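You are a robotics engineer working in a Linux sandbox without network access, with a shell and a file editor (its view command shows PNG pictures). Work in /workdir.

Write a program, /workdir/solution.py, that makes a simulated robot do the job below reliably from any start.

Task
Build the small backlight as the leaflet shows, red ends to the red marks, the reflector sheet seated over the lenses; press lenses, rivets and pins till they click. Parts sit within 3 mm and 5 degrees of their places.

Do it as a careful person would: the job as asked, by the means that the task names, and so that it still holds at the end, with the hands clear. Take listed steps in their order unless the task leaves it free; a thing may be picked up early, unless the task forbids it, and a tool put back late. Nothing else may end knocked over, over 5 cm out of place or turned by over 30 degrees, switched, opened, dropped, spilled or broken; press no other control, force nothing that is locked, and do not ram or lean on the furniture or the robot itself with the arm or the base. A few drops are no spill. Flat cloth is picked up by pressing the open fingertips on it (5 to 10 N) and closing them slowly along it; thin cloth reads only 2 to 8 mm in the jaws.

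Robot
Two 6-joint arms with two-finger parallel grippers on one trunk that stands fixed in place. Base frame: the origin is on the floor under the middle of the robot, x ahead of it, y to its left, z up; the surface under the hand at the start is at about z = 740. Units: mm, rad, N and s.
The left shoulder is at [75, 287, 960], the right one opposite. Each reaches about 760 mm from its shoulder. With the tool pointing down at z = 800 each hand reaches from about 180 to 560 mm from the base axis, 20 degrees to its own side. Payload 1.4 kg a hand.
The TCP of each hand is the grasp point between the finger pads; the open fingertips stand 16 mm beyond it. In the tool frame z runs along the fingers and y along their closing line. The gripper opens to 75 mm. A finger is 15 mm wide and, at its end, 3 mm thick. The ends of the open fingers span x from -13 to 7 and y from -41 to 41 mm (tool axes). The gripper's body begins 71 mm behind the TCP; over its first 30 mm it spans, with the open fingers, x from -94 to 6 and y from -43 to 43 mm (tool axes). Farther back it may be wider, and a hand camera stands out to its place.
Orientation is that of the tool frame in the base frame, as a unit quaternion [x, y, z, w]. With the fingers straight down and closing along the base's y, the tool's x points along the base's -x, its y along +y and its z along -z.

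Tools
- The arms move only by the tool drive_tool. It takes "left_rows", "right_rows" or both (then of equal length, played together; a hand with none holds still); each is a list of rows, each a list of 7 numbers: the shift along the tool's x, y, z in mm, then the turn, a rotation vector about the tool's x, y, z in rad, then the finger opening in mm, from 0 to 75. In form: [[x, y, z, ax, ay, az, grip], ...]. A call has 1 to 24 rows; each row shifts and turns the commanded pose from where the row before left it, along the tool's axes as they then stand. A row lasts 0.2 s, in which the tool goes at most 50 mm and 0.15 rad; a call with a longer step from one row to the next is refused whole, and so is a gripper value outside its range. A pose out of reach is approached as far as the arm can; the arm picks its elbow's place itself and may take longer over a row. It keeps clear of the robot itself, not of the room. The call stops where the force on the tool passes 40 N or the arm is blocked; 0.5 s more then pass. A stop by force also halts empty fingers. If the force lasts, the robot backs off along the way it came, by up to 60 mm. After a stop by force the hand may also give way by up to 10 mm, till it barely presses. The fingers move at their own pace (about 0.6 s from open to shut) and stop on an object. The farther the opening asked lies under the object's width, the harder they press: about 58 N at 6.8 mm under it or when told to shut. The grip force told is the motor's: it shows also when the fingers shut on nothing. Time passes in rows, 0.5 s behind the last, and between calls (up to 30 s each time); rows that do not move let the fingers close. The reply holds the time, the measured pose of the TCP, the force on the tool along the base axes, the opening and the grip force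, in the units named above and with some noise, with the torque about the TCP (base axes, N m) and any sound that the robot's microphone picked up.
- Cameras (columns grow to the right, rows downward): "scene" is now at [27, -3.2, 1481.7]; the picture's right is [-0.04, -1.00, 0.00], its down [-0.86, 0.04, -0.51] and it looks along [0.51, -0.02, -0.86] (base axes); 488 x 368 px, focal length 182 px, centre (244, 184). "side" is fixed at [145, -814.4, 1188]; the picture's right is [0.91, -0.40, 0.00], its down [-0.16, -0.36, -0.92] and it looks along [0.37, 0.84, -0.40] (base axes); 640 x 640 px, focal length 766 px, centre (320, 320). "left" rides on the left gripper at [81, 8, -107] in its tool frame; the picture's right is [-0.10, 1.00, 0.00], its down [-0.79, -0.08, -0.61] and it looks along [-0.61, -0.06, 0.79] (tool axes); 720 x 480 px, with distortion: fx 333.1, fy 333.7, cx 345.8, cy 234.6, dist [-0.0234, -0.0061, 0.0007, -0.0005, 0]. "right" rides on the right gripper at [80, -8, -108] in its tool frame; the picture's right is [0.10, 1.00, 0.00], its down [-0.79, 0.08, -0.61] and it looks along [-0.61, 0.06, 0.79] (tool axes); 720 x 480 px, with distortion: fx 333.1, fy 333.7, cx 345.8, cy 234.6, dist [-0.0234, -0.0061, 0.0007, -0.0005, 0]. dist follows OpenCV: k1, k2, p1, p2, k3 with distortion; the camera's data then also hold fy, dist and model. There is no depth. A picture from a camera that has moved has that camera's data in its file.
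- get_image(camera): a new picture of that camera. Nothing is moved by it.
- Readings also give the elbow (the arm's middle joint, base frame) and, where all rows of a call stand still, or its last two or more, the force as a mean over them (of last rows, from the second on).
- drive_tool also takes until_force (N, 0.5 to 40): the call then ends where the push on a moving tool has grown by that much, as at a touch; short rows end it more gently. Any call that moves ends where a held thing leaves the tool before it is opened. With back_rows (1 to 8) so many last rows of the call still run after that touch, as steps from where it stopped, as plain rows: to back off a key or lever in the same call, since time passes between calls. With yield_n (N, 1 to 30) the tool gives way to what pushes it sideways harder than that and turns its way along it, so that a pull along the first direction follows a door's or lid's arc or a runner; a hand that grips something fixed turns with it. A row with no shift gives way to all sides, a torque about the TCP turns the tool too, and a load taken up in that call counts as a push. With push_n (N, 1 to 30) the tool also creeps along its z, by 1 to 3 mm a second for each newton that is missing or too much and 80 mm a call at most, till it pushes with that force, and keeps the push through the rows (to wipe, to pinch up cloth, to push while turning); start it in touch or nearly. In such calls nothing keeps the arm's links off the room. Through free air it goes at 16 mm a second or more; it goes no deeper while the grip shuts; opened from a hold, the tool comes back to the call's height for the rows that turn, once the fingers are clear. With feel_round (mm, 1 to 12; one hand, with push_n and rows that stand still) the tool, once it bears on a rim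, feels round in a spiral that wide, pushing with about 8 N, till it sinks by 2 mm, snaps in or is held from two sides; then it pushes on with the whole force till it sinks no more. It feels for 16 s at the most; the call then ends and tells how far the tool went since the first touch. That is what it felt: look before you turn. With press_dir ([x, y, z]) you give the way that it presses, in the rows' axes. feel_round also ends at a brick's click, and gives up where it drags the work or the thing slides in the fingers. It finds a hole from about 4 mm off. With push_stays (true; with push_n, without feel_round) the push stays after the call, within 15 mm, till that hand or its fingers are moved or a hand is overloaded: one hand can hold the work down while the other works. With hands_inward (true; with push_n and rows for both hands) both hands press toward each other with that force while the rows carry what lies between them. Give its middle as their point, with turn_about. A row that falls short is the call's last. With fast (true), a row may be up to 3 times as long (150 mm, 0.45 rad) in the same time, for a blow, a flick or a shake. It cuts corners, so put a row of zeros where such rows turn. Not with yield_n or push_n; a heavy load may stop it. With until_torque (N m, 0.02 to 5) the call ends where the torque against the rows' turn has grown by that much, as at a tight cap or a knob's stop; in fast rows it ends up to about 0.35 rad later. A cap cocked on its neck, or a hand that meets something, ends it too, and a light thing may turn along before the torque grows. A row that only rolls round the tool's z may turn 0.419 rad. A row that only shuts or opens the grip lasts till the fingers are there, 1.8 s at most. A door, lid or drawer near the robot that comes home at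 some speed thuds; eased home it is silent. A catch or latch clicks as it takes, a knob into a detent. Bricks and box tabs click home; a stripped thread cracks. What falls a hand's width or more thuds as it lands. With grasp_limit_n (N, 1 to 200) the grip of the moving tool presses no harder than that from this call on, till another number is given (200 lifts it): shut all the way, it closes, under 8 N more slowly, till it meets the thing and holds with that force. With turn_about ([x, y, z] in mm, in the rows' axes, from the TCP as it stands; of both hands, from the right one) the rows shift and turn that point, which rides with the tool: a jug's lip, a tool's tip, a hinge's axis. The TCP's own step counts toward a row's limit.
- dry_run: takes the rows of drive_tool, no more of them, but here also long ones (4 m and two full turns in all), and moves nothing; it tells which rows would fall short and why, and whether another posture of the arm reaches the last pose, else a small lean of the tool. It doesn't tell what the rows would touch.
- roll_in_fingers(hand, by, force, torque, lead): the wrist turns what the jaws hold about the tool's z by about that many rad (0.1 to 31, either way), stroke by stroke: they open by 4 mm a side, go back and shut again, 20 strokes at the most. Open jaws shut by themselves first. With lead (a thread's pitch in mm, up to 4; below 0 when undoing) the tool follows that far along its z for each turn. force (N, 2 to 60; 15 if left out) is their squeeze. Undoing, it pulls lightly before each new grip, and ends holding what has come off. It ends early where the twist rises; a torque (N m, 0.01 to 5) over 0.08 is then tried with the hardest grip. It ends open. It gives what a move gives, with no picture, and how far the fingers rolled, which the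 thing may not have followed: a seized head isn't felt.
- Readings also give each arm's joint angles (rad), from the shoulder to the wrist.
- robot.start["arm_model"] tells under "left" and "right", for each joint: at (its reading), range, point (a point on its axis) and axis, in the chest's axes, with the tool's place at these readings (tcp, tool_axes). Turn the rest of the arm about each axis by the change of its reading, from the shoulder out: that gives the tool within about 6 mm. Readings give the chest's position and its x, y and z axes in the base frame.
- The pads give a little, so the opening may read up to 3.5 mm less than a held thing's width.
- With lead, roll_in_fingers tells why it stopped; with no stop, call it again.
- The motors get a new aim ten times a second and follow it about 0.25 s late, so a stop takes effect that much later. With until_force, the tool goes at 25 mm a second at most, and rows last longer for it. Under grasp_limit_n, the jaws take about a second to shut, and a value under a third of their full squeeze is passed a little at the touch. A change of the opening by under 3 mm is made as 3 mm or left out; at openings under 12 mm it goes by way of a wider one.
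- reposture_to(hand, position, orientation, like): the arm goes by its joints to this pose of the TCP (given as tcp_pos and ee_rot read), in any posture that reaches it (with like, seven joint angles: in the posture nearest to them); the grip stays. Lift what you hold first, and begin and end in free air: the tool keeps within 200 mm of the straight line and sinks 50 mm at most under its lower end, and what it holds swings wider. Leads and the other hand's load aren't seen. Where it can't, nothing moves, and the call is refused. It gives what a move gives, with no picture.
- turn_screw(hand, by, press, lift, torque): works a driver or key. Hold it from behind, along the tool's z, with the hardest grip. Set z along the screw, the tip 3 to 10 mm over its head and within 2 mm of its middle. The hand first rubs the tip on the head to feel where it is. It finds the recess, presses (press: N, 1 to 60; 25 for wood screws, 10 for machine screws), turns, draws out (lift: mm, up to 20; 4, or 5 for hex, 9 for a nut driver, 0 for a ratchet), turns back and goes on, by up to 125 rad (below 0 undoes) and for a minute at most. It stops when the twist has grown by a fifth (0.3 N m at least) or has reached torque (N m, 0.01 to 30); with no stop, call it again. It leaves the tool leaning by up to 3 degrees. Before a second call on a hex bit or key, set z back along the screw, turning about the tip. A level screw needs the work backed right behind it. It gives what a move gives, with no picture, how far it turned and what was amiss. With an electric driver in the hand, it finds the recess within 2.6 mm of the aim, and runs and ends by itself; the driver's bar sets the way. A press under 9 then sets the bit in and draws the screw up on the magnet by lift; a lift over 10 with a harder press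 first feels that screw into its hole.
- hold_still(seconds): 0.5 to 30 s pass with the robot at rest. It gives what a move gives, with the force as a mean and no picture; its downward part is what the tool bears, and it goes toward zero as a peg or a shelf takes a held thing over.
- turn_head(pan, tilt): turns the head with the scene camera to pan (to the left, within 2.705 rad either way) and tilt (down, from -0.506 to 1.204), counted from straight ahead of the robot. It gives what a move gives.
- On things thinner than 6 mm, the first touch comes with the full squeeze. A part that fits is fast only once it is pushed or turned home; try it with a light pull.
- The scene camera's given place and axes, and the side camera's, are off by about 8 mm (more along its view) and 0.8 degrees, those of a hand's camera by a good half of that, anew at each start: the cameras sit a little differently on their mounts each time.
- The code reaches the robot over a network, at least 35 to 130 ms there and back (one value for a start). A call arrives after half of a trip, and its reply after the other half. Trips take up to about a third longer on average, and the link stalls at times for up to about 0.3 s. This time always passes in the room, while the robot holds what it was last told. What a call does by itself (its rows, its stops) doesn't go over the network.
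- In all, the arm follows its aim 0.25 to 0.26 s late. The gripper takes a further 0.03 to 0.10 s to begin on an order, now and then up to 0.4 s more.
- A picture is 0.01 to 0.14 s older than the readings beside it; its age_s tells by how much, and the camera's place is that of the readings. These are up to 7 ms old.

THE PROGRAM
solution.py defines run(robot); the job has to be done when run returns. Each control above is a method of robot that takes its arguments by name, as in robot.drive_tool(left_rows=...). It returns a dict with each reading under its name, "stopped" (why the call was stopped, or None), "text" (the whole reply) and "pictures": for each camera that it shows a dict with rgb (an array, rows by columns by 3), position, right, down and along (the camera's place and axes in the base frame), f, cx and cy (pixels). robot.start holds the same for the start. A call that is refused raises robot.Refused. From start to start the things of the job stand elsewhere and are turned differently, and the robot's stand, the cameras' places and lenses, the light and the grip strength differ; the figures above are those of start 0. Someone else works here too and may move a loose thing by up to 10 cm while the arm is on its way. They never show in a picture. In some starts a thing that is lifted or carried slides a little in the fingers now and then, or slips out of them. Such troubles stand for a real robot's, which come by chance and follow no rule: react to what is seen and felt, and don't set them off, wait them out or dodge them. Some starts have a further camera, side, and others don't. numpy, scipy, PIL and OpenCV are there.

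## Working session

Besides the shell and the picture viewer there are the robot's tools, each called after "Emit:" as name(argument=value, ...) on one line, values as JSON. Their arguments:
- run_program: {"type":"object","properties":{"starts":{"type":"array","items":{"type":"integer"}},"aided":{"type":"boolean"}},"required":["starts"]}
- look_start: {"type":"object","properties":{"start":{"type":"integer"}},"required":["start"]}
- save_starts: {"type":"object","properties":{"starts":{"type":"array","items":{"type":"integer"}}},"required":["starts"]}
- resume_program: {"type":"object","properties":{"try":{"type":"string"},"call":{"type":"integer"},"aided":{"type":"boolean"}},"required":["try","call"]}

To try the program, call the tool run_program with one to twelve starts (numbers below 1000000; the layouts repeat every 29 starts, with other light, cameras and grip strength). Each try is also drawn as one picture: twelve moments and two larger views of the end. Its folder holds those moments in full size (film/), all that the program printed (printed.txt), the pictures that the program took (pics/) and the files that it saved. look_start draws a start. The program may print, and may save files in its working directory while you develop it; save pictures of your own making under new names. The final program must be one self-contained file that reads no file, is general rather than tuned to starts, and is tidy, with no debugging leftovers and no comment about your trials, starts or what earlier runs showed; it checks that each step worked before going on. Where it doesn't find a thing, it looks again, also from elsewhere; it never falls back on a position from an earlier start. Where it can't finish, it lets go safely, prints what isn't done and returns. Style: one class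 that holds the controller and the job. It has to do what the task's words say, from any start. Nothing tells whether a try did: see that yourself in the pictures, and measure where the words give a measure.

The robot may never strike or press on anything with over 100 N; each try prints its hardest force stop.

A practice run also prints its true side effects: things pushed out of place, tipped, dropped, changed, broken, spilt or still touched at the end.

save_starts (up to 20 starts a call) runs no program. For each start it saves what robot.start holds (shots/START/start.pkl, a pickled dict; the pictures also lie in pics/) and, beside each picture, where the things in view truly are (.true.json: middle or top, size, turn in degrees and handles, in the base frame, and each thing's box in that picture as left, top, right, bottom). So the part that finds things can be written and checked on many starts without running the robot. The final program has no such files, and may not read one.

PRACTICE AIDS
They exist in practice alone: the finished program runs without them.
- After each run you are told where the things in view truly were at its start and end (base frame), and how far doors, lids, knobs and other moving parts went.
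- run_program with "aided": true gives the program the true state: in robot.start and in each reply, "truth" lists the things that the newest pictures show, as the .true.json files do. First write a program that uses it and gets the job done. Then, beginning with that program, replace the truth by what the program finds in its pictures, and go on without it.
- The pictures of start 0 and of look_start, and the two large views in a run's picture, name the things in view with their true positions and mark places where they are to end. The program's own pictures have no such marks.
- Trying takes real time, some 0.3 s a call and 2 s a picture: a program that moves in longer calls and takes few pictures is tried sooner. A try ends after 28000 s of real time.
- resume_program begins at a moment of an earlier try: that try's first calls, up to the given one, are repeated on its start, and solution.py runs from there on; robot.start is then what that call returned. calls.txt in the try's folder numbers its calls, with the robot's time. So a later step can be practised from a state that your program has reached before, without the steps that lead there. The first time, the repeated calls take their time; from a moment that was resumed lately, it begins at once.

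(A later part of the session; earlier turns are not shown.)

Emit:
run_program(starts=[361,363,352,373], aided=true)

```text
start 361: the program ran to its end; ended at 318 s after 167 calls; force stops 0; side effects: none; picture: runs/053_start361/film.png
truly, at the start (base frame, mm): small backlight pan middle [442.0, 201.0, 759.0], turned 90.0 degrees; short backlight strip middle [505.0, -123.0, 765.0], turned 0.0 degrees; short backlight strip middle [505.0, -173.0, 765.0], turned 0.0 degrees; small reflector sheet middle [495.0, 532.0, 753.0], turned -1.0 degrees; clip-on lens middle [360.0, -230.0, 765.0], turned -90.0 degrees; clip-on lens middle [402.0, -230.0, 765.0], turned -90.0 degrees; clip-on lens middle [444.0, -230.0, 765.0], turned -90.0 degrees; clip-on lens middle [486.0, -230.0, 765.0], turned -90.0 degrees; clip-on lens middle [360.0, -280.0, 765.0], turned -90.0 degrees; clip-on lens middle [402.0, -280.0, 765.0], turned -90.0 degrees; clip-on lens middle [444.0, -280.0, 765.0], turned -90.0 degrees; clip-on lens middle [486.0, -280.0, 765.0], turned -90.0 degrees; push rivet middle [437.0, -30.0, 749.0], turned -35.0 degrees; push rivet middle [604.0, 81.0, 749.0], turned 172.0 degrees; push rivet middle [646.0, -63.0, 749.0], turned -88.0 degrees; push rivet middle [394.0, -33.0, 749.0], turned -103.0 degrees
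truly, at the end (base frame, mm): small backlight pan middle [442.0, 201.0, 759.0], turned 90.0 degrees; short backlight strip middle [505.0, -123.0, 765.0], turned 0.0 degrees; short backlight strip middle [499.0, -174.0, 765.0], turned 0.0 degrees; small reflector sheet middle [495.0, 532.0, 753.0], turned -1.0 degrees; clip-on lens middle [360.0, -230.0, 765.0], turned -90.0 degrees; clip-on lens middle [402.0, -230.0, 765.0], turned -90.0 degrees; clip-on lens middle [444.0, -230.0, 765.0], turned -90.0 degrees; clip-on lens middle [486.0, -230.0, 765.0], turned -90.0 degrees; clip-on lens middle [360.0, -280.0, 765.0], turned -90.0 degrees; clip-on lens middle [402.0, -280.0, 765.0], turned -90.0 degrees; clip-on lens middle [444.0, -280.0, 765.0], turned -90.0 degrees; clip-on lens middle [486.0, -280.0, 765.0], turned -90.0 degrees; push rivet middle [437.0, -30.0, 749.0], turned -35.0 degrees; push rivet middle [604.0, 81.0, 749.0], turned 172.0 degrees; push rivet middle [646.0, -63.0, 749.0], turned -88.0 degrees; push rivet middle [394.0, -33.0, 749.0], turned -103.0 degrees

start 363: the program ran to its end; ended at 303 s after 150 calls; force stops 0; side effects: none; picture: runs/053_start363/film.png
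truly, at the start (base frame, mm): small backlight pan middle [484.0, 127.0, 759.0], turned -90.0 degrees; short backlight strip middle [453.0, -112.0, 765.0], turned -4.0 degrees; short backlight strip middle [449.0, -162.0, 765.0], turned -4.0 degrees; small reflector sheet middle [466.0, 533.0, 753.0], turned 32.0 degrees; clip-on lens middle [301.0, -209.0, 765.0], turned -94.0 degrees; clip-on lens middle [343.0, -211.0, 765.0], turned -94.0 degrees; clip-on lens middle [385.0, -214.0, 765.0], turned -94.0 degrees; clip-on lens middle [427.0, -217.0, 765.0], turned -94.0 degrees; clip-on lens middle [297.0, -258.0, 765.0], turned -94.0 degrees; clip-on lens middle [339.0, -261.0, 765.0], turned -94.0 degrees; clip-on lens middle [381.0, -264.0, 765.0], turned -94.0 degrees; clip-on lens middle [423.0, -267.0, 765.0], turned -94.0 degrees; push rivet middle [551.0, -382.0, 749.0], turned 91.0 degrees; push rivet middle [714.0, -242.0, 749.0], turned -145.0 degrees; push rivet middle [481.0, -397.0, 749.0], turned -136.0 degrees; push rivet middle [762.0, -329.0, 749.0], turned 77.0 degrees
truly, at the end (base frame, mm): small backlight pan middle [484.0, 127.0, 759.0], turned -90.0 degrees; short backlight strip middle [453.0, -112.0, 765.0], turned -4.0 degrees; short backlight strip middle [449.0, -162.0, 765.0], turned -4.0 degrees; small reflector sheet middle [466.0, 533.0, 753.0], turned 32.0 degrees; clip-on lens middle [301.0, -209.0, 765.0], turned -94.0 degrees; clip-on lens middle [343.0, -211.0, 765.0], turned -94.0 degrees; clip-on lens middle [385.0, -214.0, 765.0], turned -94.0 degrees; clip-on lens middle [427.0, -217.0, 765.0], turned -94.0 degrees; clip-on lens middle [297.0, -258.0, 765.0], turned -94.0 degrees; clip-on lens middle [339.0,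 -261.0, 765.0], turned -94.0 degrees; clip-on lens middle [381.0, -264.0, 765.0], turned -94.0 degrees; clip-on lens middle [423.0, -267.0, 765.0], turned -94.0 degrees; push rivet middle [551.0, -382.0, 749.0], turned 91.0 degrees; push rivet middle [681.0, -214.0, 746.0], turned 64.0 degrees; push rivet middle [481.0, -397.0, 749.0], turned -136.0 degrees; push rivet middle [741.0, -336.0, 747.0], turned 179.0 degrees

start 352: the program ran to its end; ended at 460 s after 221 calls; force stops 0; side effects: none; picture: runs/053_start352/film.png
truly, at the start (base frame, mm): small backlight pan middle [500.0, 187.0, 759.0], turned -90.0 degrees; short backlight strip middle [514.0, -78.0, 765.0], turned 1.0 degrees; short backlight strip middle [515.0, -128.0, 765.0], turned 1.0 degrees; small reflector sheet middle [508.0, 552.0, 753.0], turned -4.0 degrees; clip-on lens middle [370.0, -187.0, 765.0], turned -89.0 degrees; clip-on lens middle [412.0, -187.0, 765.0], turned -89.0 degrees; clip-on lens middle [454.0, -186.0, 765.0], turned -89.0 degrees; clip-on lens middle [496.0, -185.0, 765.0], turned -89.0 degrees; clip-on lens middle [371.0, -237.0, 765.0], turned -89.0 degrees; clip-on lens middle [413.0, -237.0, 765.0], turned -89.0 degrees; clip-on lens middle [455.0, -236.0, 765.0], turned -89.0 degrees; clip-on lens middle [497.0, -235.0, 765.0], turned -89.0 degrees; push rivet middle [352.0, -8.0, 749.0], turned 53.0 degrees; push rivet middle [464.0, -296.0, 749.0], turned -23.0 degrees; push rivet middle [767.0, -123.0, 749.0], turned -1.0 degrees; push rivet middle [432.0, -30.0, 749.0], turned -83.0 degrees
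truly, at the end (base frame, mm): small backlight pan middle [500.0, 187.0, 759.0], turned -90.0 degrees; short backlight strip middle [497.0, -84.0, 765.0], turned 1.0 degrees; short backlight strip middle [514.0, -128.0, 765.0], turned 1.0 degrees; small reflector sheet middle [508.0, 552.0, 753.0], turned -4.0 degrees; clip-on lens middle [370.0, -187.0, 765.0], turned -89.0 degrees; clip-on lens middle [412.0, -187.0, 765.0], turned -89.0 degrees; clip-on lens middle [454.0, -186.0, 765.0], turned -89.0 degrees; clip-on lens middle [496.0, -186.0, 765.0], turned -89.0 degrees; clip-on lens middle [371.0, -237.0, 765.0], turned -89.0 degrees; clip-on lens middle [413.0, -237.0, 765.0], turned -89.0 degrees; clip-on lens middle [455.0, -236.0, 765.0], turned -89.0 degrees; clip-on lens middle [497.0, -236.0, 765.0], turned -89.0 degrees; push rivet middle [352.0, -8.0, 749.0], turned 53.0 degrees; push rivet middle [464.0, -296.0, 749.0], turned -23.0 degrees; push rivet middle [800.0, -131.0, 747.0], turned -90.0 degrees; push rivet middle [432.0, -30.0, 749.0], turned -83.0 degrees

start 373: the program ran to its end; ended at 395 s after 177 calls; force stops 0; side effects: none; picture: runs/053_start373/film.png
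truly, at the start (base frame, mm): small backlight pan middle [463.0, 146.0, 759.0], turned -96.0 degrees; short backlight strip middle [455.0, -123.0, 765.0], turned 0.0 degrees; short backlight strip middle [455.0, -173.0, 765.0], turned 0.0 degrees; small reflector sheet middle [455.0, 531.0, 753.0], turned -31.0 degrees; clip-on lens middle [310.0, -230.0, 765.0], turned -90.0 degrees; clip-on lens middle [352.0, -230.0, 765.0], turned -90.0 degrees; clip-on lens middle [394.0, -230.0, 765.0], turned -90.0 degrees; clip-on lens middle [436.0, -230.0, 765.0], turned -90.0 degrees; clip-on lens middle [310.0, -280.0, 765.0], turned -90.0 degrees; clip-on lens middle [352.0, -280.0, 765.0], turned -90.0 degrees; clip-on lens middle [394.0, -280.0, 765.0], turned -90.0 degrees; clip-on lens middle [436.0, -280.0, 765.0], turned -90.0 degrees; push rivet middle [772.0, -183.0, 749.0], turned -41.0 degrees; push rivet middle [677.0, -257.0, 749.0], turned 91.0 degrees; push rivet middle [620.0, -337.0, 749.0], turned 51.0 degrees; push rivet middle [432.0, -78.0, 749.0], turned 48.0 degrees
truly, at the end (base frame, mm): small backlight pan middle [463.0, 146.0, 759.0], turned -96.0 degrees; short backlight strip middle [455.0, -123.0, 765.0], turned 0.0 degrees; short backlight strip middle [455.0, -173.0, 765.0], turned 0.0 degrees; small reflector sheet middle [455.0, 531.0, 753.0], turned -31.0 degrees; clip-on lens middle [310.0, -230.0, 765.0], turned -90.0 degrees; clip-on lens middle [352.0, -230.0, 765.0], turned -90.0 degrees; clip-on lens middle [394.0, -230.0, 765.0], turned -90.0 degrees; clip-on lens middle [436.0, -230.0, 765.0], turned -90.0 degrees; clip-on lens middle [310.0, -280.0, 765.0], turned -90.0 degrees; clip-on lens middle [352.0, -280.0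, 765.0], turned -90.0 degrees; clip-on lens middle [394.0, -280.0, 765.0], turned -90.0 degrees; clip-on lens middle [436.0, -280.0, 765.0], turned -90.0 degrees; push rivet middle [789.0, -202.0, 749.0], turned 134.0 degrees; push rivet middle [666.0, -257.0, 747.0], turned 38.0 degrees; push rivet middle [620.0, -337.0, 749.0], turned 51.0 degrees; push rivet middle [432.0, -78.0, 749.0], turned 48.0 degrees
```

```bash
cd /workdir; for r in runs/053_*; do echo $r; grep -a -A400 "dist" $r/dev.txt | grep -a "dist\|grip (0\|EXC\|STOP\|HEARD\| + \|pull_closer\|load w" | tr -s ' ' | cut -c1-100; done
```

```text
runs/053_start352
[72 185s] dist 729.1526893012903
[96 223s] grip (0, 20) 14.3 [ 771.2 -117.2 751.8]
[98 225s] load w 14.3 [-1.35 -0.32 -0.42 -2.37 0.05 1.5 ] rivet#22:41/0.65/d1.8
[107 239s] + rivet#30[ 812.8 -130.4 747. ]y180t90
[107 239s] dist 771.1081849833951 cost inf
[107 239s] pull_closer rivet#30[ 812.2 -130.2 747. ]y180t90
[111 252s] + rivet#31[ 811.2 -132.2 747. ]y180t90
[111 252s] dist 770.4871907654785 cost inf
[111 252s] pull_closer rivet#31[ 811.8 -131.2 747. ]y-179t90
[115 261s] + rivet#32[ 812.7 -131.8 747. ]y180t90
[115 261s] dist 770.9378279391898 cost inf
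[115 261s] dist 728.5611838497027
[134 289s] grip (0, 20) 1.9 [ 796.3 -323.3 772.3]
[136 291s] load w 1.9 [ 0.34 0.57 -0.46 -0.52 0.22 1.45] pin#27:53/0.29/d1.6
[145 302s] + pin#33[ 783. -324.5 747. ]y90t90
[145 302s] dist 722.031525354386 cost inf
[145 302s] pull_closer pin#33[ 781.7 -323.2 747. ]y85t90
[158 325s] + pin#34[ 773.6 -324.2 747. ]y90t90
[158 325s] dist 712.6876200663745 cost inf
[158 325s] pull_closer pin#34[ 772.3 -322.5 747. ]y85t90
[170 347s] + pin#35[ 761.8 -322.2 747. ]y90t90
[170 347s] dist 701.1944376923497 cost inf
[170 347s] dist 647.8588825904736
[178 372s] grip (0, 50) 12.4 [652.2 -30.3 754.8]
[191 395s] + pin#36[647.2 -27.7 740. ]y0t0
[191 395s] dist 647.0663919423835 cost 10.374772612309263
[191 395s] pull_closer pin#36[647.6 -29. 740. ]y-1t0
[204 424s] + pin#37[639.1 -19.8 747. ]y-150t90
[204 424s] dist 642.7669586189584 cost 25.429836291502077
[204 424s] pull_closer pin#37[639.2 -21.2 747. ]y-157t90
[221 460s] + pin#38[612.1 -33.9 747. ]y-165t90
[221 460s] dist 612.6311787273926 cost 34.99620139984738
runs/053_start361
[55 140s] dist 726.2602835163768
[73 168s] grip (0, 20) 1.0 [ 770.4 -124.2 769.5]
[75 169s] load w 1.0 [ 3.24 -0.51 1.63 0.54 0.05 -1.25] pin#27:64/0.39/d3.8
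[84 182s] + pin#30[ 761.1 -122.2 747. ]y-105t90
[84 182s] dist 724.5928690632194 cost inf
[84 182s] pull_closer pin#30[ 762.2 -121.2 747. ]y-109t90
[88 191s] + pin#31[ 760.3 -122.1 747. ]y-105t90
[88 191s] dist 723.2150613483057 cost inf
[88 191s] pull_closer pin#31[ 761. -122.3 747. ]y-109t90
[105 220s] + pin#32[ 761.1 -122.3 747. ]y-105t90
[105 220s] dist 724.575918319839 cost inf
[105 220s] dist 718.4424933623864
[127 254s] grip (0, 20) 1.9 [ 783. -278.1 768.1]
[129 255s] load w 1.9 [ 2.86 0.92 0.47 -0.73 0.21 1.97] pin#29:56/0.32/d3.5
[138 267s] + pin#33[ 778.3 -274.1 747. ]y120t90
[138 267s] dist 716.9077915215174 cost inf
[138 267s] pull_closer pin#33[ 776.5 -274.9 747. ]y114t90
[155 295s] + pin#34[ 731.7 -296.1 747. ]y150t90
[155 295s] dist 671.3913564287643 cost inf
[155 295s] pull_closer pin#34[ 731.4 -296.1 747. ]y148t90
[159 304s] + pin#35[ 776.5 -273.8 747. ]y120t90
[159 304s] dist 715.7410257578671 cost inf
[159 304s] dist 660.5478522780382
[167 318s] EXC RuntimeError('the pin is not where it was')
runs/053_start363
[55 127s] dist 704.4483715912744
[64 143s] grip (0, 50) 12.2 [ 768.8 -325.1 754. ]
[74 156s] + rivet#30[ 765.9 -326. 747. ]y-90t90
[74 156s] dist 707.7084925102016 cost 50.508531898801806
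[74 156s] pull_closer rivet#30[ 767.3 -325.2 747. ]y-86t90
[88 184s] + rivet#31[ 754.6 -325.4 747. ]y-90t90
[88 184s] dist 695.9113790559184 cost 51.334394278707876
[88 184s] pull_closer rivet#31[ 755.4 -325.6 747. ]y-87t90
[100 210s] + rivet#32[ 744.5 -325.4 747. ]y-90t90
[100 210s] dist 685.7231788270874 cost inf
[100 210s] dist 667.789589729573
[108 226s] EXC RuntimeError('the pin is not where it was')
[108 226s] dist 659.0382212605502
[114 236s] grip (0, 50) 12.2 [ 720.7 -239.1 755.1]
[124 248s] + rivet#33[ 719.5 -210.1 758. ]y180t180
[124 248s] + pin#34[ 715. -346.5 747. ]y165t90
[124 248s] dist 665.7413316511661 cost 40.79513261075569
[124 248s] pull_closer rivet#33[ 719.6 -209.9 758. ]y-179t180
[137 279s] + rivet#35[ 694.6 -210.4 747. ]y0t90
[137 279s] dist 641.1306514277536 cost 36.04214634908708
[137 279s] pull_closer rivet#35[ 694.9 -210.8 747. ]y4t90
[150 303s] + rivet#36[ 675.5 -213.2 740.6]y0t55
[150 303s] dist 622.7314101336679 cost 37.76139319704224
runs/053_start373
[75 203s] dist 722.4681156912503
[96 235s] grip (0, 20) 13.9 [ 777.5 -177.6 750.8]
[98 237s] load w 13.9 [ 0.5 -0.77 0.78 -2.51 -0.71 6.71] rivet#22:29/0.60/d0.9
[107 253s] + rivet#30[ 790.7 -201.9 758. ]y180t180
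[107 253s] dist 738.001245834969 cost inf
[107 253s] pull_closer rivet#30[ 791.2 -200.1 758. ]y179t180
[111 267s] + rivet#31[ 789. -201.8 758. ]y180t180
[111 267s] dist 734.9423587336286 cost inf
[111 267s] pull_closer rivet#31[ 788.4 -201.8 758. ]y-179t180
[115 280s] + rivet#32[ 792.6 -200.4 758. ]y180t180
[115 280s] dist 738.9313364534747 cost inf
[115 280s] dist 619.827288819195
[121 296s] grip (0, 50) 12.2 [ 682.2 -256.7 753.9]
[123 298s] load w 12.2 [-0.31 0.11 -0.69 -0.38 -0.41 0.37] rivet#23:45/0.32/d0.8
[132 310s] + rivet#33[ 677.7 -264.9 740.6]y90t55
[132 310s] dist 618.2680974746844 cost 8.447248144339058
[132 310s] pull_closer rivet#33[ 677.3 -264.6 740.6]y87t55
[145 334s] + rivet#34[ 673.5 -263.8 747. ]y135t90
[145 334s] dist 614.598521094546 cost 29.826212089110207
[145 334s] dist 619.6000794736414
[154 356s] grip (0, 50) 12.6 [643.9 85.6 753.7]
[164 369s] + pin#35[640.6 87.3 740. ]y0t0
[164 369s] dist 619.2660996456543 cost 1.560452320593109
[164 369s] pull_closer pin#35[641.7 87.7 740. ]y-0t0
[177 395s] + pin#36[636.1 89. 747. ]y150t90
[177 395s] dist 612.9352580169564 cost 27.266918987271644
```

```bash
cd /workdir; ./dv.sh 053_start361 92 101 130 | grep mv; ./dv.sh 053_start361 142 151 130 | grep mv; ./dv.sh 053_start352 148 154 130 | grep mv; cat src/20_filter.py src/50_find.py; sed -n 1,45p src/30_vision.py; sed -n 104,190p src/30_vision.py
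```

```text
[92 201s] mv [ 774.7 -127.1 770.7] miss [ 3.8 0.2 10.9] F [1.25 0.35 3.48] w 19.2
[94 203s] mv [ 774.2 -127.2 764.7] miss [ 6.1 2.1 17.3] F [ 1.1 -0.17 6.42] w 18.9
[95 204s] mv [ 774.2 -127.2 764.7] miss [ 6.3 0.6 16.3] F [-2.75 -0.6 9.07] w 18.9
[96 205s] mv [ 774.2 -127.2 764.7] miss [ 5.6 1.3 15.7] F [-0.75 -0.12 9.11] w 18.7
[97 206s] mv [ 774.2 -127.2 764.7] miss [ 5.4 1.3 15.3] F [2.17 0.11 9.04] w 18.6
[98 208s] mv [ 774.2 -127.2 762.7] miss [ 5.6 0.9 15.3] F [ 0.43 0.45 12.6 ] w 18.6
[99 210s] mv [ 749.9 -132.9 762.7] miss [-0.9 1.3 -3.5] F [4.56 1.49 5.08] w 18.9
[100 212s] mv [ 749. -131.7 794.2] miss [-12.3 -2.1 -34.2] F [ 3.24 0.88 -2.63] w 19.5
[101 213s] mv [ 736.7 -133.8 794.9] miss [-0.3 0.6 -1.7] F [ 4.42 0.82 -1.66] w 19.5
[142 277s] mv [ 788.6 -258.1 770.7] miss [ 4.3 -0.5 10.8] F [-0.83 0.08 5.33] w 21.4
[144 279s] mv [ 787.9 -258.3 764.7] miss [ 6.1 0.3 18.1] F [-0.66 0.07 6.85] w 21.1
[145 280s] mv [ 787.9 -258.3 764.7] miss [ 6.4 0.7 17.1] F [ 1.61 -0.05 7.95] w 21.0
[146 281s] mv [ 787.9 -258.3 764.7] miss [ 6.3 -0.9 16.1] F [0.37 0.21 9.44] w 21.0
[147 282s] mv [ 787.9 -258.3 764.7] miss [ 5.9 0.1 16. ] F [2.39 0.1 9.52] w 20.8
[148 284s] mv [ 787.9 -258.3 762.7] miss [ 6.1 0.5 16.1] F [ 0.7 0.38 11.7 ] w 20.6
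[149 285s] mv [ 762.9 -259.6 762.7] miss [-2.9 5.7 -3.2] F [0.86 1.26 6.69] w 21.1
[150 287s] mv [ 760. -253.9 794.4] miss [-13.4 -1.3 -34.2] F [ 5.07 -0.42 -2.55] w 21.8
[151 289s] mv [ 746.6 -255.2 795.2] miss [-0.4 0.1 -5.3] F [ 2.97 -0.11 -2.56] w 21.8
[148 312s] mv [ 801.9 -306.2 770.7] miss [-0.5 0.4 -0.3] F [-6.96 0.45 2.74] w 19.7
[150 313s] mv [ 802. -306.4 764.7] miss [ 0.5 -0.2 0.9] F [-3.89 -0.08 2.39] w 19.7
[151 314s] mv [ 802. -306.4 764.7] miss [-0.5 0.3 -0.8] F [ 4.54 -0.45 -1.67] w 19.7
[152 315s] mv [ 802. -306.4 762.7] miss [-0.5 -0.2 -0.1] F [-3.19 0.12 3.01] w 19.7
[153 317s] mv [ 777. -306.1 762.7] miss [1.7 0. 2.6] F [2.81 0.1 0.21] w 19.7
[154 319s] mv [ 778.6 -306.1 800.2] miss [ 0.1 -0.7 -0.3] F [ 4.16 -0.47 -2.46] w 19.7
    # ---------------------------------------------------------------- filter

    def add_states(self, spread):
        index = np.arange(len(spread)) + len(self.state)
        self.state = np.pad(self.state, (0, len(spread)))
        self.covariance = np.pad(self.covariance, (0, len(spread)))
        self.covariance[index, index] = np.square(spread)
        return index

    def anchor(self, hand):
        """Starts an arm's errors off: they nearly cancel at the table in front of its shoulder."""
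        index, place = self.arms[hand].index, SHOULDER[hand] + [240, 0, -180]
        joints = self.backward(hand, shift(*place) @ pointing_down(0))
        tcp, jacobian = slopes(lambda errors: self.tool_pose(hand, joints, errors)[:3, 3], ARM_USUAL)
        cross = ARM_SPREAD[:, None] ** 2 * jacobian.T
        gain = cross @ inverse(jacobian @ cross + 2.5 ** 2 * np.eye(3))
        self.state[index] = ARM_USUAL + gain @ (place - tcp)
        self.covariance[np.ix_(index, index)] -= gain @ cross.T

    def add_thing(self, kind, pose, spread, parent=None):
        thing = Record(kind=kind, index=self.add_states(ANY_WAY).tolist(), seat=None,
                       examined=False, badly_held=False, seen=False)
        self.put(thing, pose, spread, parent)
        self.things.append(thing)
        return thing

    def forget(self, thing):
        self.things = [other for other in self.things if other is not thing]

    def put(self, thing, pose, spread, parent=None, hand=None):
        """Notes that a thing has about this pose, in the axes of what it rests on or of the hand that holds it.

        Its states are how far it is shifted and turned from there.
        """
        thing.parent, thing.hand, thing.rest = parent, hand, pose
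        self.state[thing.index] = 0
        self.covariance[thing.index, :] = self.covariance[:, thing.index] = 0
        self.loosen(thing, spread)

    def loosen(self, thing, spread):
        """Makes a thing's pose less sure; turns count by how far they take its ends."""
        lever = 150 if thing.kind in MARKS else 20
        self.covariance[thing.index, thing.index] += np.r_[spread[:3], np.minimum(spread[3:] / lever, 0.25)] ** 2

    def local_pose(self, thing, state=None):
        offsets = (self.state if state is None else state)[thing.index]
        pivot = FINGERTIPS if thing.hand else thing.rest[:3, 3]
        return shift(*pivot + offsets[:3]) @ turn(*offsets[3:]) @ shift(*-pivot) @ thing.rest

    def pose_of(self, thing, state=None):
        if thing is None:
            return np.eye(4)
        under = self.tool_pose(thing.hand) if thing.hand else self.pose_of(thing.parent, state)
        return under @ self.local_pose(thing, state)

    def chain(self, thing):
        """A thing and all that it rests on."""
        return [] if thing is None else [thing, *self.chain(thing.parent)]

    def all_of(self, *kinds):
        return [thing for thing in self.things if thing.kind in kinds]

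    def turn_to(self, view):
        """Readies the filter for a picture: the joints come to rest elsewhere in their play after each move."""
        arm = self.arms[view.hand]
        moved = np.abs(view.joints - arm.seen_at).max()
        keep = 0.95 if moved < 4e-4 else 0.6 * np.exp(-moved / 0.1)
        index = arm.index[PLAY]
        self.state[index] *= keep
        self.covariance[index, :] *= keep
        self.covariance[:, index] *= keep
        self.covariance[index, index] += (1 - keep ** 2) * ARM_SPREAD[PLAY] ** 2
        self.covariance[arm.index, arm.index] += (0.004 * ARM_SPREAD) ** 2
        arm.seen_at = view.joints
        self.place_camera(view)

    def expectation(self, view, thing, points, at=None):
        """Pixels at which points of a thing should show, their Jacobian, and the states that it is over."""
        arm = self.arms[view.hand]
        index = np.concatenate([link.index for link in self.chain(thing) + [arm] * (not thing.hand)])
        state = (self.state if at is None else at).copy()

        def pixels(values):
            state[index] = values
            if thing.hand:
                in_tool = self.local_pose(thing, state)
            else:
                in_tool = inverse(self.tool_pose(view.hand, view.joints, state[arm.index])) @ self.pose_of(thing, state)
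            return self.project(view, apply(in_tool, points), arm.mount).ravel()

        return *slopes(pixels, state[index]), index

    def forecast(self, view, thing, points):
        """Pixels at which points of a thing should show, and their covariance."""
        expected, jacobian, index = self.expectation(view, thing, points)
        return expected, jacobian @ self.covariance[np.ix_(index, index)] @ jacobian.T

    def absorb(self, view, thing, points, pixels, noise, normals=None):
        """Iterated Kalman update with points of a thing that were seen at these pixels.

        Points of an outline count only along its normals, and its size tells nothing.
        """
        axes = np.tile(np.eye(2), (len(points), 1, 1)) if normals is None else normals[:, None]
        shared = 0 if normals is None else 3.0 ** 2
        state, weights, measure = self.state, np.ones(len(points)), block_diag(*axes)
        for _ in range(3):
            expected, jacobian, index = self.expectation(view, thing, points, state)
            jacobian = measure @ jacobian
            gap = measure @ (np.ravel(pixels) - expected) + jacobian @ (state - self.state)[index]
            cross = self.covariance[:, index] @ jacobian.T
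            scatter = np.diag(np.repeat(noise ** 2 / weights, axes.shape[1])) + shared
            gain = cross @ inverse(jacobian @ cross[index] + scatter)
            state = self.state + gain @ gap
            left = length((gap - jacobian @ (state - self.state)[index]).reshape(len(points), -1))
            weights = 1 / (1 + (left / (2 * noise)) ** 2)
        self.state = state
        self.covariance = self.covariance - gain @ cross.T
        self.covariance = (self.covariance + self.covariance.T) / 2
        self.place_camera(view)
        return left

    def place_camera(self, view):
        view.camera = self.tool_pose(view.hand, view.joints) @ self.arms[view.hand].mount

    @staticmethod
    def associate(expected, covariance, candidates):
        """Picks for as many marks as possible a candidate pixel, so that all agree with each other."""
        best, best_score = {}, 0.0
        for first, options in enumerate(candidates):
            for pixel in options:
                mean, spread, chosen, score = expected.copy(), covariance.copy(), {}, 0.0
                offers = [(first, pixel)]
                while offers:
                    costs = []
                    for mark, offer in offers:
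                        rows = slice(2 * mark, 2 * mark + 2)
                        gap = offer - mean[rows]
                        costs.append(gap @ np.linalg.solve(spread[rows, rows], gap))
                    if min(costs) > 14:
                        break
                    mark, offer = offers[int(np.argmin(costs))]
                    rows = slice(2 * mark, 2 * mark + 2)
                    gain = spread[:, rows] @ np.linalg.inv(spread[rows, rows])
                    mean = mean + gain @ (offer - mean[rows])
                    spread = spread - gain @ spread[rows, :]
                    if not chosen:
                        offers = [(m, o) for m, some in enumerate(candidates) for o in some]
                        costs = [min(costs)] * len(offers)
                    chosen[mark] = offer
                    score += 1 - min(costs) / 20
                    offers = [o for o, cost in zip(offers, costs) if o[0] != mark and cost < 40]
                if score > best_score:
                    best, best_score = chosen, score
            if len(best) >= max(4, 0.8 * sum(len(some) > 0 for some in candidates)) and first > 3:
                break
        return best

    # ----------------------------------------------- finding the large things

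    def top_view(self, view, image, height):
        """An image of a view drawn on the map, as if all in it lay at this height."""
        return self.sample(image, self.project(view, np.dstack([MAP_CELLS, np.full(MAP_SHAPE, height)])))

    @staticmethod
    def materials(view):
        """For each material, an image that is 1 where the picture has its colour; the table shows the colour cast."""
        red, green, blue = np.moveaxis(np.log(cv2.GaussianBlur(view.rgb, (0, 0), 0.7) + 10), -1, 0)
        greenish = (2 * green - red - blue > 0.28) & (np.abs(red - blue) < 0.4)
        cast = (np.median((red - blue)[greenish]) + 0.03) / 2 if greenish.mean() > 0.02 else 0
        red, blue = red - cast, blue + cast
        table = (green - red > 0.1) & (green - blue > 0.08)
        light = green - (np.median(green[table]) if table.mean() > 0.01 else 4.8)
        plain = (np.abs(red - blue - 0.06) < 0.25) & ~table
        found = {"table": table, "white": plain & (light > 0.45), "grey": plain & (light <= 0.45),
                 "black": light < np.where(plain, -0.15, -0.7),
                 "wood": (red - green > 0.05) & (green - blue > 0.22),
                 "red": np.clip(5 * (red - green - np.abs(green - blue) - 0.12), 0, 1)}
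        return {name: mask.astype(np.float32) for name, mask in {**found, "light": ~found["black"]}.items()}

    def shows_sheet(self, view, sheet):
        """Whether the picture is evenly white where the sheet should be; the pan has holes at the same places."""
        pixels = self.project(view, apply(self.pose_of(sheet), self.body("sheet") * [0.93, 0.85, 0.8]))
        free, white, light = (self.sample(image, pixels) for image in (view.free, self.materials(view)["white"], view.rgb[..., 1]))
        return np.sum(free * white * (light > 0.7 * np.percentile(light * free, 95))) >= 0.6 * free.sum()

    def shows_reversed(self, view, strip):
        """Whether the picture has a strip's red end where its white end should be."""
        pixels = self.project(view, apply(self.pose_of(strip), [RED_BAND, RED_BAND * [-1, 1, 1]]))
        materials = self.materials(view)
        redness = self.sample(view.free * (2 * materials["red"] - materials["white"]), pixels).mean(1)
        return redness[1] > redness[0] + 0.6

    def cover(self, view, things, margin):
        """1 where the picture shows one of these things or is within `margin` pixels of one."""
        covered = np.zeros(view.rgb.shape[:2], np.float32)
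        for thing in things:
            points = apply(self.pose_of(thing), self.body(thing.kind))
            points = points[apply(inverse(view.camera), points)[:, 2] > 20]
            if len(points):
                cv2.fillConvexPoly(covered, cv2.convexHull(self.project(view, points).round().astype(np.int32)), 1)
        return ndimage.maximum_filter(covered, 2 * margin + 1)

    def overview(self):
        """The head's picture of the table, with both arms out of the way."""
        self.make_room_for(None)
        view = optics_of(self.robot.get_image(camera="scene")["pictures"]["scene"])
        view.camera, view.free = self.head_error @ view.camera, np.ones(view.rgb.shape[:2], np.float32)
        green = ndimage.binary_opening(self.top_view(view, self.materials(view)["table"], TABLE) > 0.5, iterations=8)
        if not green.any():
            raise Setback("the table is not in sight")
        hull = cv2.convexHull(np.argwhere(green)[:, ::-1].astype(np.int32))
        self.table = cv2.fillConvexPoly(np.zeros(MAP_SHAPE, np.uint8), hull, 1) > 0
        return view

    def map_fixtures(self, view):
        """Whatever else hides the table, as the leaflet does, is taken to stand tall; the next tables hold low things."""
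        explained = self.materials(view)["table"] + self.cover(view, self.things, 4)
        hidden = ndimage.binary_opening(self.table & (self.top_view(view, explained, TABLE) < 0.5), np.ones((25, 25)))
        rise = ndimage.maximum_filter1d(np.minimum(4 * MAP_CELL * np.cumsum(hidden, 0), 500), 21, 1)
        neighbours = ~ndimage.maximum_filter(self.table, 41) & self.table.any(1, keepdims=True)
        self.fixtures = np.maximum(TABLE_AND_STAND, TABLE + np.maximum(rise, 80 * neighbours)).astype(np.float32)

    def locate(self, view, kind):
        """Rough poses that a large thing may have in the overview, the likeliest first; its red end is at -x."""
        material, height, gaps = LOOKS[kind]
        materials = self.materials(view)
        fill, red = (self.top_view(view, materials[name], TABLE + height) for name in (material, "red"))
        fill = ndimage.uniform_filter(ndimage.grey_closing(np.maximum(fill, red), gaps), 3)[::2, ::2]
        offsets = np.moveaxis(np.mgrid[-58:59, -58:59], 0, -1) * 2 * MAP_CELL
        headings, merits = np.arange(0, 180, 2) * DEG, []
        for heading in headings:
            outside = (np.abs(offsets @ turn(z=heading)[:2, :2]) - HALF_SIZE[kind]).max(-1)
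            inner, ring = outside < 0, (outside >= 0) & (outside < 16)
            merits.append(cv2.filter2D(fill, -1, inner / inner.sum() - ring / ring.sum()) * self.table[::2, ::2])
        merits, poses = np.array(merits), []
        while merits.max() > 0.35 and len(poses) < 3:
            k, row, column = np.unravel_index(merits.argmax(), merits.shape)
            pose = shift(*MAP_CELLS[2 * row, 2 * column], TABLE) @ turn(z=headings[k])
            local = (MAP_CELLS - pose[:2, 3]) @ pose[:2, :2]
            near = np.all(np.abs(local) < np.add(HALF_SIZE[kind], 8), -1)
            poses.append(pose @ turn(z=np.pi * (np.sum(red * near * local[..., 0]) > 0)))
            merits[:, near[::2, ::2]] = 0
        return poses

    # ------------------------------------------------ finding the round parts

    @staticmethod
    def lying(kind, heading, tilt):
        """The pose of a round part that is tilted on level ground, with its middle over the origin."""
        pose = turn(y=tilt * DEG) @ shift(z=-MIDDLE[kind])
        section = np.insert(PROFILES[kind], 1, 0, axis=1)
        return turn(z=heading * DEG) @ shift(z=-apply(pose, section)[:, 2].min()) @ pose

    def postures(self, kind):
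        """The ways in which a round part can rest, the upright one first."""
        return [self.lying(kind, heading, tilt) for tilt in TILTS[kind] for heading in range(0, 360, 15 if tilt % 180 else 360)]

    def blobs(self, view, allowed, any_colour=False):
        """The pixels of the small spots that stand out from their ground."""
        materials = self.materials(view)
        layers = np.dstack([view.free * allowed, materials["black"] + materials["white"] + materials["grey"]])
        allowed, plain = np.moveaxis(cv2.blur(self.top_view(view, layers.clip(0, 1), TABLE + 12), (4, 4)), -1, 0)
        colour = self.top_view(view, view.rgb, TABLE + 12).astype(np.uint8)
        contrast = np.log(colour + np.float32(10)) - np.log(cv2.medianBlur(colour, 23) + np.float32(10))
        on_sheet = self.footprint(*self.all_of("sheet"), -20)
        tint = 6 * (contrast[..., 1] - contrast[..., 2]) * on_sheet
        contrast = length(cv2.GaussianBlur(np.dstack([contrast, tint]), (0, 0), 2))
        down, mixed, across = (ndimage.gaussian_filter(contrast, 1.5, order=(2 - k, k)) for k in range(3))
        round_one = down * across - mixed ** 2 > 0.12 * (down + across) ** 2
        merit = contrast * round_one * (any_colour | on_sheet | (plain > 0.5)) * (allowed > 0.9) * self.table * (self.fixtures == TABLE)
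        cells = MAP_CELLS[(merit > 0.22) & (merit == ndimage.maximum_filter(merit, 9))]
        return self.project(view, np.insert(cells, 2, TABLE + 12, axis=1))

    def specks(self, view):
        """The points at which the overview shows a small spot on the table, the most isolated first."""
        bare = ndimage.uniform_filter(self.top_view(view, self.materials(view)["table"], TABLE + 12), 25)
        spots = self.blobs(view, 1 - self.cover(view, self.things, 1), any_colour=True)
        points = np.reshape([self.point_at(view, pixel, TABLE + 12) for pixel in spots], (-1, 3))
        shares = self.on_map(bare, points)
        return points[np.argsort(-shares)][:np.sum(shares > 0.78)]

    def lens_spots(self, view, around, within):
        """The pixels near a point at which a lens may lie on a large thing; it hardly stands out there."""
        trays = np.any([self.footprint(thing) for thing in self.all_of(*TRAYS)], 0)
        for cell in MAP_CELLS[::12, ::12][(trays & (length(MAP_CELLS - around[:2]) < within))[::12, ::12]]:
            pose = shift(*cell, TABLE + PAN_RAILS)
            aside, merit = self.search_outline(view, "lens", pose, 14 * self.scale_at(view, pose))
            if merit > 0.55:
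                yield self.project(view, apply(pose, MIDDLE["lens"] * UP)) + aside

    @staticmethod
    def scale_at(view, pose):
        """Pixels to the millimetre."""
        return view.focal[0] / length((pose - view.camera)[:3, 3])

    def levels_under(self, view, pixel, ground):
        """The heights of the level surfaces on which a round part may rest that shows at this pixel."""
        levels = TABLE + np.array([0, PAN_RAILS, BOARD_TOP, BOARD_BARS])
        points = self.point_at(view, np.tile(pixel, (len(levels), 1)), levels + 9)
        heights = self.on_map(ground, points[:, None] + 0.7 * self.body("lens"))
        return levels[np.mean(np.abs(heights - levels[:, None]) < 0.5, 1) > 0.15]

    def best_posture(self, views, pixel, level, kinds, materials):
        """Which of these parts in which posture looks most like what shows near a pixel of the first view."""
        offers, view = [], views[0]
        for kind in kinds:
            sunk = [shift(z=-9)] * int(kind != "lens" and level > TABLE)
            for number, posture in enumerate(self.postures(kind) + sunk):
                height = apply(posture, MIDDLE[kind] * UP)[2]
                pose = shift(*self.point_at(view, pixel, level + height)[0] - height * UP) @ posture
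                aside, merit = self.search_outline(view, kind, pose, 8 * self.scale_at(view, pose))
                pose = shift(*self.point_at(view, pixel + aside, level + height)[0] - height * UP) @ posture
                merits = [self.search_outline(other, kind, pose, 3 * self.scale_at(other, pose))[1] for other in views[1:]]
                core = self.project(view, apply(pose, MIDDLE[kind] * UP + CORE * (1 + (kind == "lens") * (1 - UP))))
                right_colour = sum(self.sample(materials[name], core).mean() for name in SHOWING[kind].never) < 0.2
                offers.append(Record(kind=kind, pose=pose, middle=apply(pose, MIDDLE[kind] * UP),
                                     merit=np.mean([merit] + merits) * right_colour + SHOWING[kind].start * (number == 0)))
        return max(offers, key=lambda offer: offer.merit)
    # ---------------------------------------------------------------- vision

    def photo(self, hand):
        view = optics_of(self.robot.get_image(camera=hand)["pictures"][hand])
        view.hand, view.joints, view.opening = hand, self.arms[hand].joints, self.arms[hand].width
        view.free = self.free_pixels(view)
        self.turn_to(view)
        return view

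    @staticmethod
    def project(view, points, camera=None):
        local = apply(inverse(view.camera if camera is None else camera), points)
        flat = local[..., :2] / np.maximum(local[..., 2:], 1e-3)
        x, y = flat[..., 0], flat[..., 1]
        square = np.minimum(x * x + y * y, 2.5)
        k1, k2, p1, p2, k3 = view.distortion
        radial = 1 + square * (k1 + square * (k2 + square * k3))
        near = square < 2.5
        bent = np.stack([x * radial + near * (2 * p1 * x * y + p2 * (square + 2 * x * x)),
                         y * radial + near * (2 * p2 * x * y + p1 * (square + 2 * y * y))], -1)
        return np.clip(bent * view.focal + view.centre, -5000, 5000)

    @staticmethod
    def point_at(view, pixels, height):
        """Where the rays of these pixels meet a level plane."""
        flat = ((np.asarray(pixels, float) - view.centre) / view.focal).reshape(-1, 1, 2)
        flat = cv2.undistortPoints(flat, np.eye(3), view.distortion)[:, 0]
        rays = np.c_[flat, np.ones(len(flat))] @ view.camera[:3, :3].T
        origin = view.camera[:3, 3]
        return origin + rays * ((height - origin[2]) / np.minimum(rays[:, 2], -1e-3))[:, None]

    @staticmethod
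    def sample(image, pixels):
        pixels = np.asarray(pixels, np.float32)
        grid = pixels if pixels.ndim == 3 else pixels[None]
        values = cv2.remap(image, grid[..., 0], grid[..., 1], cv2.INTER_LINEAR)
        return values if pixels.ndim == 3 else values[0]

    def free_pixels(self, view):
        """1 where the picture isn't covered by the gripper, else 0."""
        mount = self.arms[view.hand].mount
        hulls = [(hull + [0, view.opening / 2, 0]) * [1, side, 1] for hull in FINGER_HULLS for side in (1, -1)]
        hulls.append(np.array(list(itertools.product((6, -60), (-50, 0, 50), (-57, -100)))))
        free = np.ones(view.rgb.shape[:2], np.uint8)
        for hull in hulls:
            for view in views:
                pixels, normals = self.finger_outline(view, mount(values))
                found, strength = self.nearest_peaks(*self.steps_across(view.rgb[..., 1], pixels, normals, reach))
                jacobian = slopes(lambda v: (self.finger_outline(view, mount(v))[0] * normals).sum(1) + v[6], values)[1]
                rows.append(jacobian[strength > 5])
                gaps.append(found[strength > 5] - values[6])
            rows, gaps = np.vstack(rows), np.concatenate(gaps)
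            weighted = rows.T / (1 + (gaps / (0.08 * reach ** 2)) ** 2)
            values = values + np.linalg.solve(weighted @ rows + np.diag(prior ** 2),
                                              weighted @ gaps - prior ** 2 * values)
        if np.sum(np.abs(gaps) < 0.6) < 25 * len(views):
            return False
        arm.mount = mount(values)
        for view in views:
            view.free = self.free_pixels(view)
        return True

    def find_discs(self, view, pose, mark, reach):
        """Pixels of the discs that look like this mark within `reach` of its place."""
        x, y, z, radius, look = mark
        middle = apply(pose, [x, y, z])
        sight = view.camera[:3, 3] - middle
        grain = length(sight) / view.focal[0]
        facing = sight @ pose[:3, 2] / length(sight)
        if facing < 0.3 or radius * facing < 1.1 * grain:
            return []
        step, reach = radius / 6, max(reach, min(reach / facing, 20))
        rim = radius + {DARK: max(1.4, 0.35 * radius), BRIGHT: 1.2, YELLOW: 2.0}[look]
        half = int(np.ceil(rim / step))
        span = np.arange(-half - int(reach / step) - 2, half + int(reach / step) + 3) * step
        plane = np.stack(np.broadcast_arrays(x + span[None], y + span[:, None], z), -1)
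        pixels = self.project(view, apply(pose, plane))
        colour = self.sample(view.rgb, pixels)
        shade = colour.mean(2)
        patch = {DARK: -shade, BRIGHT: shade, YELLOW: colour[..., :2].mean(2) - colour[..., 2]}[look]
        distance = np.hypot(*np.mgrid[-half:half + 1, -half:half + 1]) * step
        window = (distance <= rim).astype(np.float32) / np.sum(distance <= rim)
        disc = 0.5 - 0.5 * np.tanh((distance - radius) / (1.1 * grain))
        disc = (disc - np.sum(disc * window)).astype(np.float32)
        power = np.sum(disc * disc * window)

        def mean(image, kernel=window):
            return cv2.matchTemplate(image, kernel.astype(np.float32), cv2.TM_CCORR)

        contrast = mean(patch, disc * window) / power
        match = contrast * np.sqrt(power / np.maximum(mean(patch * patch) - mean(patch) ** 2, 1))
        good = ((match > 0.72) & (contrast > 0.16 * mean(shade)) & (match == ndimage.maximum_filter(match, 5))
                & (mean(self.sample(view.free, pixels)) > 0.98))
        found = []
        for row, column in sorted(np.argwhere(good[1:-1, 1:-1]) + 1, key=lambda at: -match[tuple(at)])[:6]:
            lines = match[row, column - 1:column + 2], match[row - 1:row + 2, column]
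            fine = [0.5 * (a - c) / min(a - 2 * b + c, -1e-9) for a, b, c in lines]
            found.append(self.project(view, apply(pose, plane[row + half, column + half] + np.r_[fine, 0] * step)))
        return found

    def match_marks(self, view, pose, marks, expected, covariance):
        """The marks that are seen, as {number: pixel}, given where they are expected and how surely."""
        spread = np.sqrt(np.diag(covariance).reshape(-1, 2).max(1))
        grain = length(apply(pose, marks[:, :3]) - view.camera[:3, 3]) / view.focal[0]
        size = np.array(view.free.shape[::-1])
        inside = np.all(np.abs(expected.reshape(-1, 2) - size / 2) < size / 2 + np.minimum(spread, 40)[:, None], 1)
        candidates = [self.find_discs(view, pose, mark, np.clip(4 * s * g, 2.5, 60)) if seen else []
                      for mark, s, g, seen in zip(marks, spread, grain, inside)]
        noise = np.repeat(0.5 + 0.03 * np.minimum(spread, 60), 2)
        return self.associate(expected, covariance + np.diag(noise ** 2), candidates)

    def track_marks(self, view, thing, least):
        """Looks for a large thing's marks and learns from them; tells whether enough were there."""
        marks = self.open_marks(thing)
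        if len(marks) < least:
            return False
        seen = self.match_marks(view, self.pose_of(thing), marks, *self.forecast(view, thing, marks[:, :3]))
        if len(seen) < least or (thing.kind == "sheet" and thing.seat and not self.shows_sheet(view, thing)):
            return False
        marks = marks[list(seen)]
        self.absorb(view, thing, marks[:, :3], list(seen.values()), np.where(marks[:, 4] == DARK, 0.25, 0.5))
        return True

    def open_marks(self, thing):
        marks = MARKS[thing.kind]
        if thing.kind == "strip" and thing.seat is not None:
            marks = marks[marks[:, 4] == YELLOW]
        for part in self.all_of(*PROFILES):
            if part.parent is thing:
                marks = marks[length(marks[:, :2] - part.rest[:2, 3]) > 8]
        return marks
```

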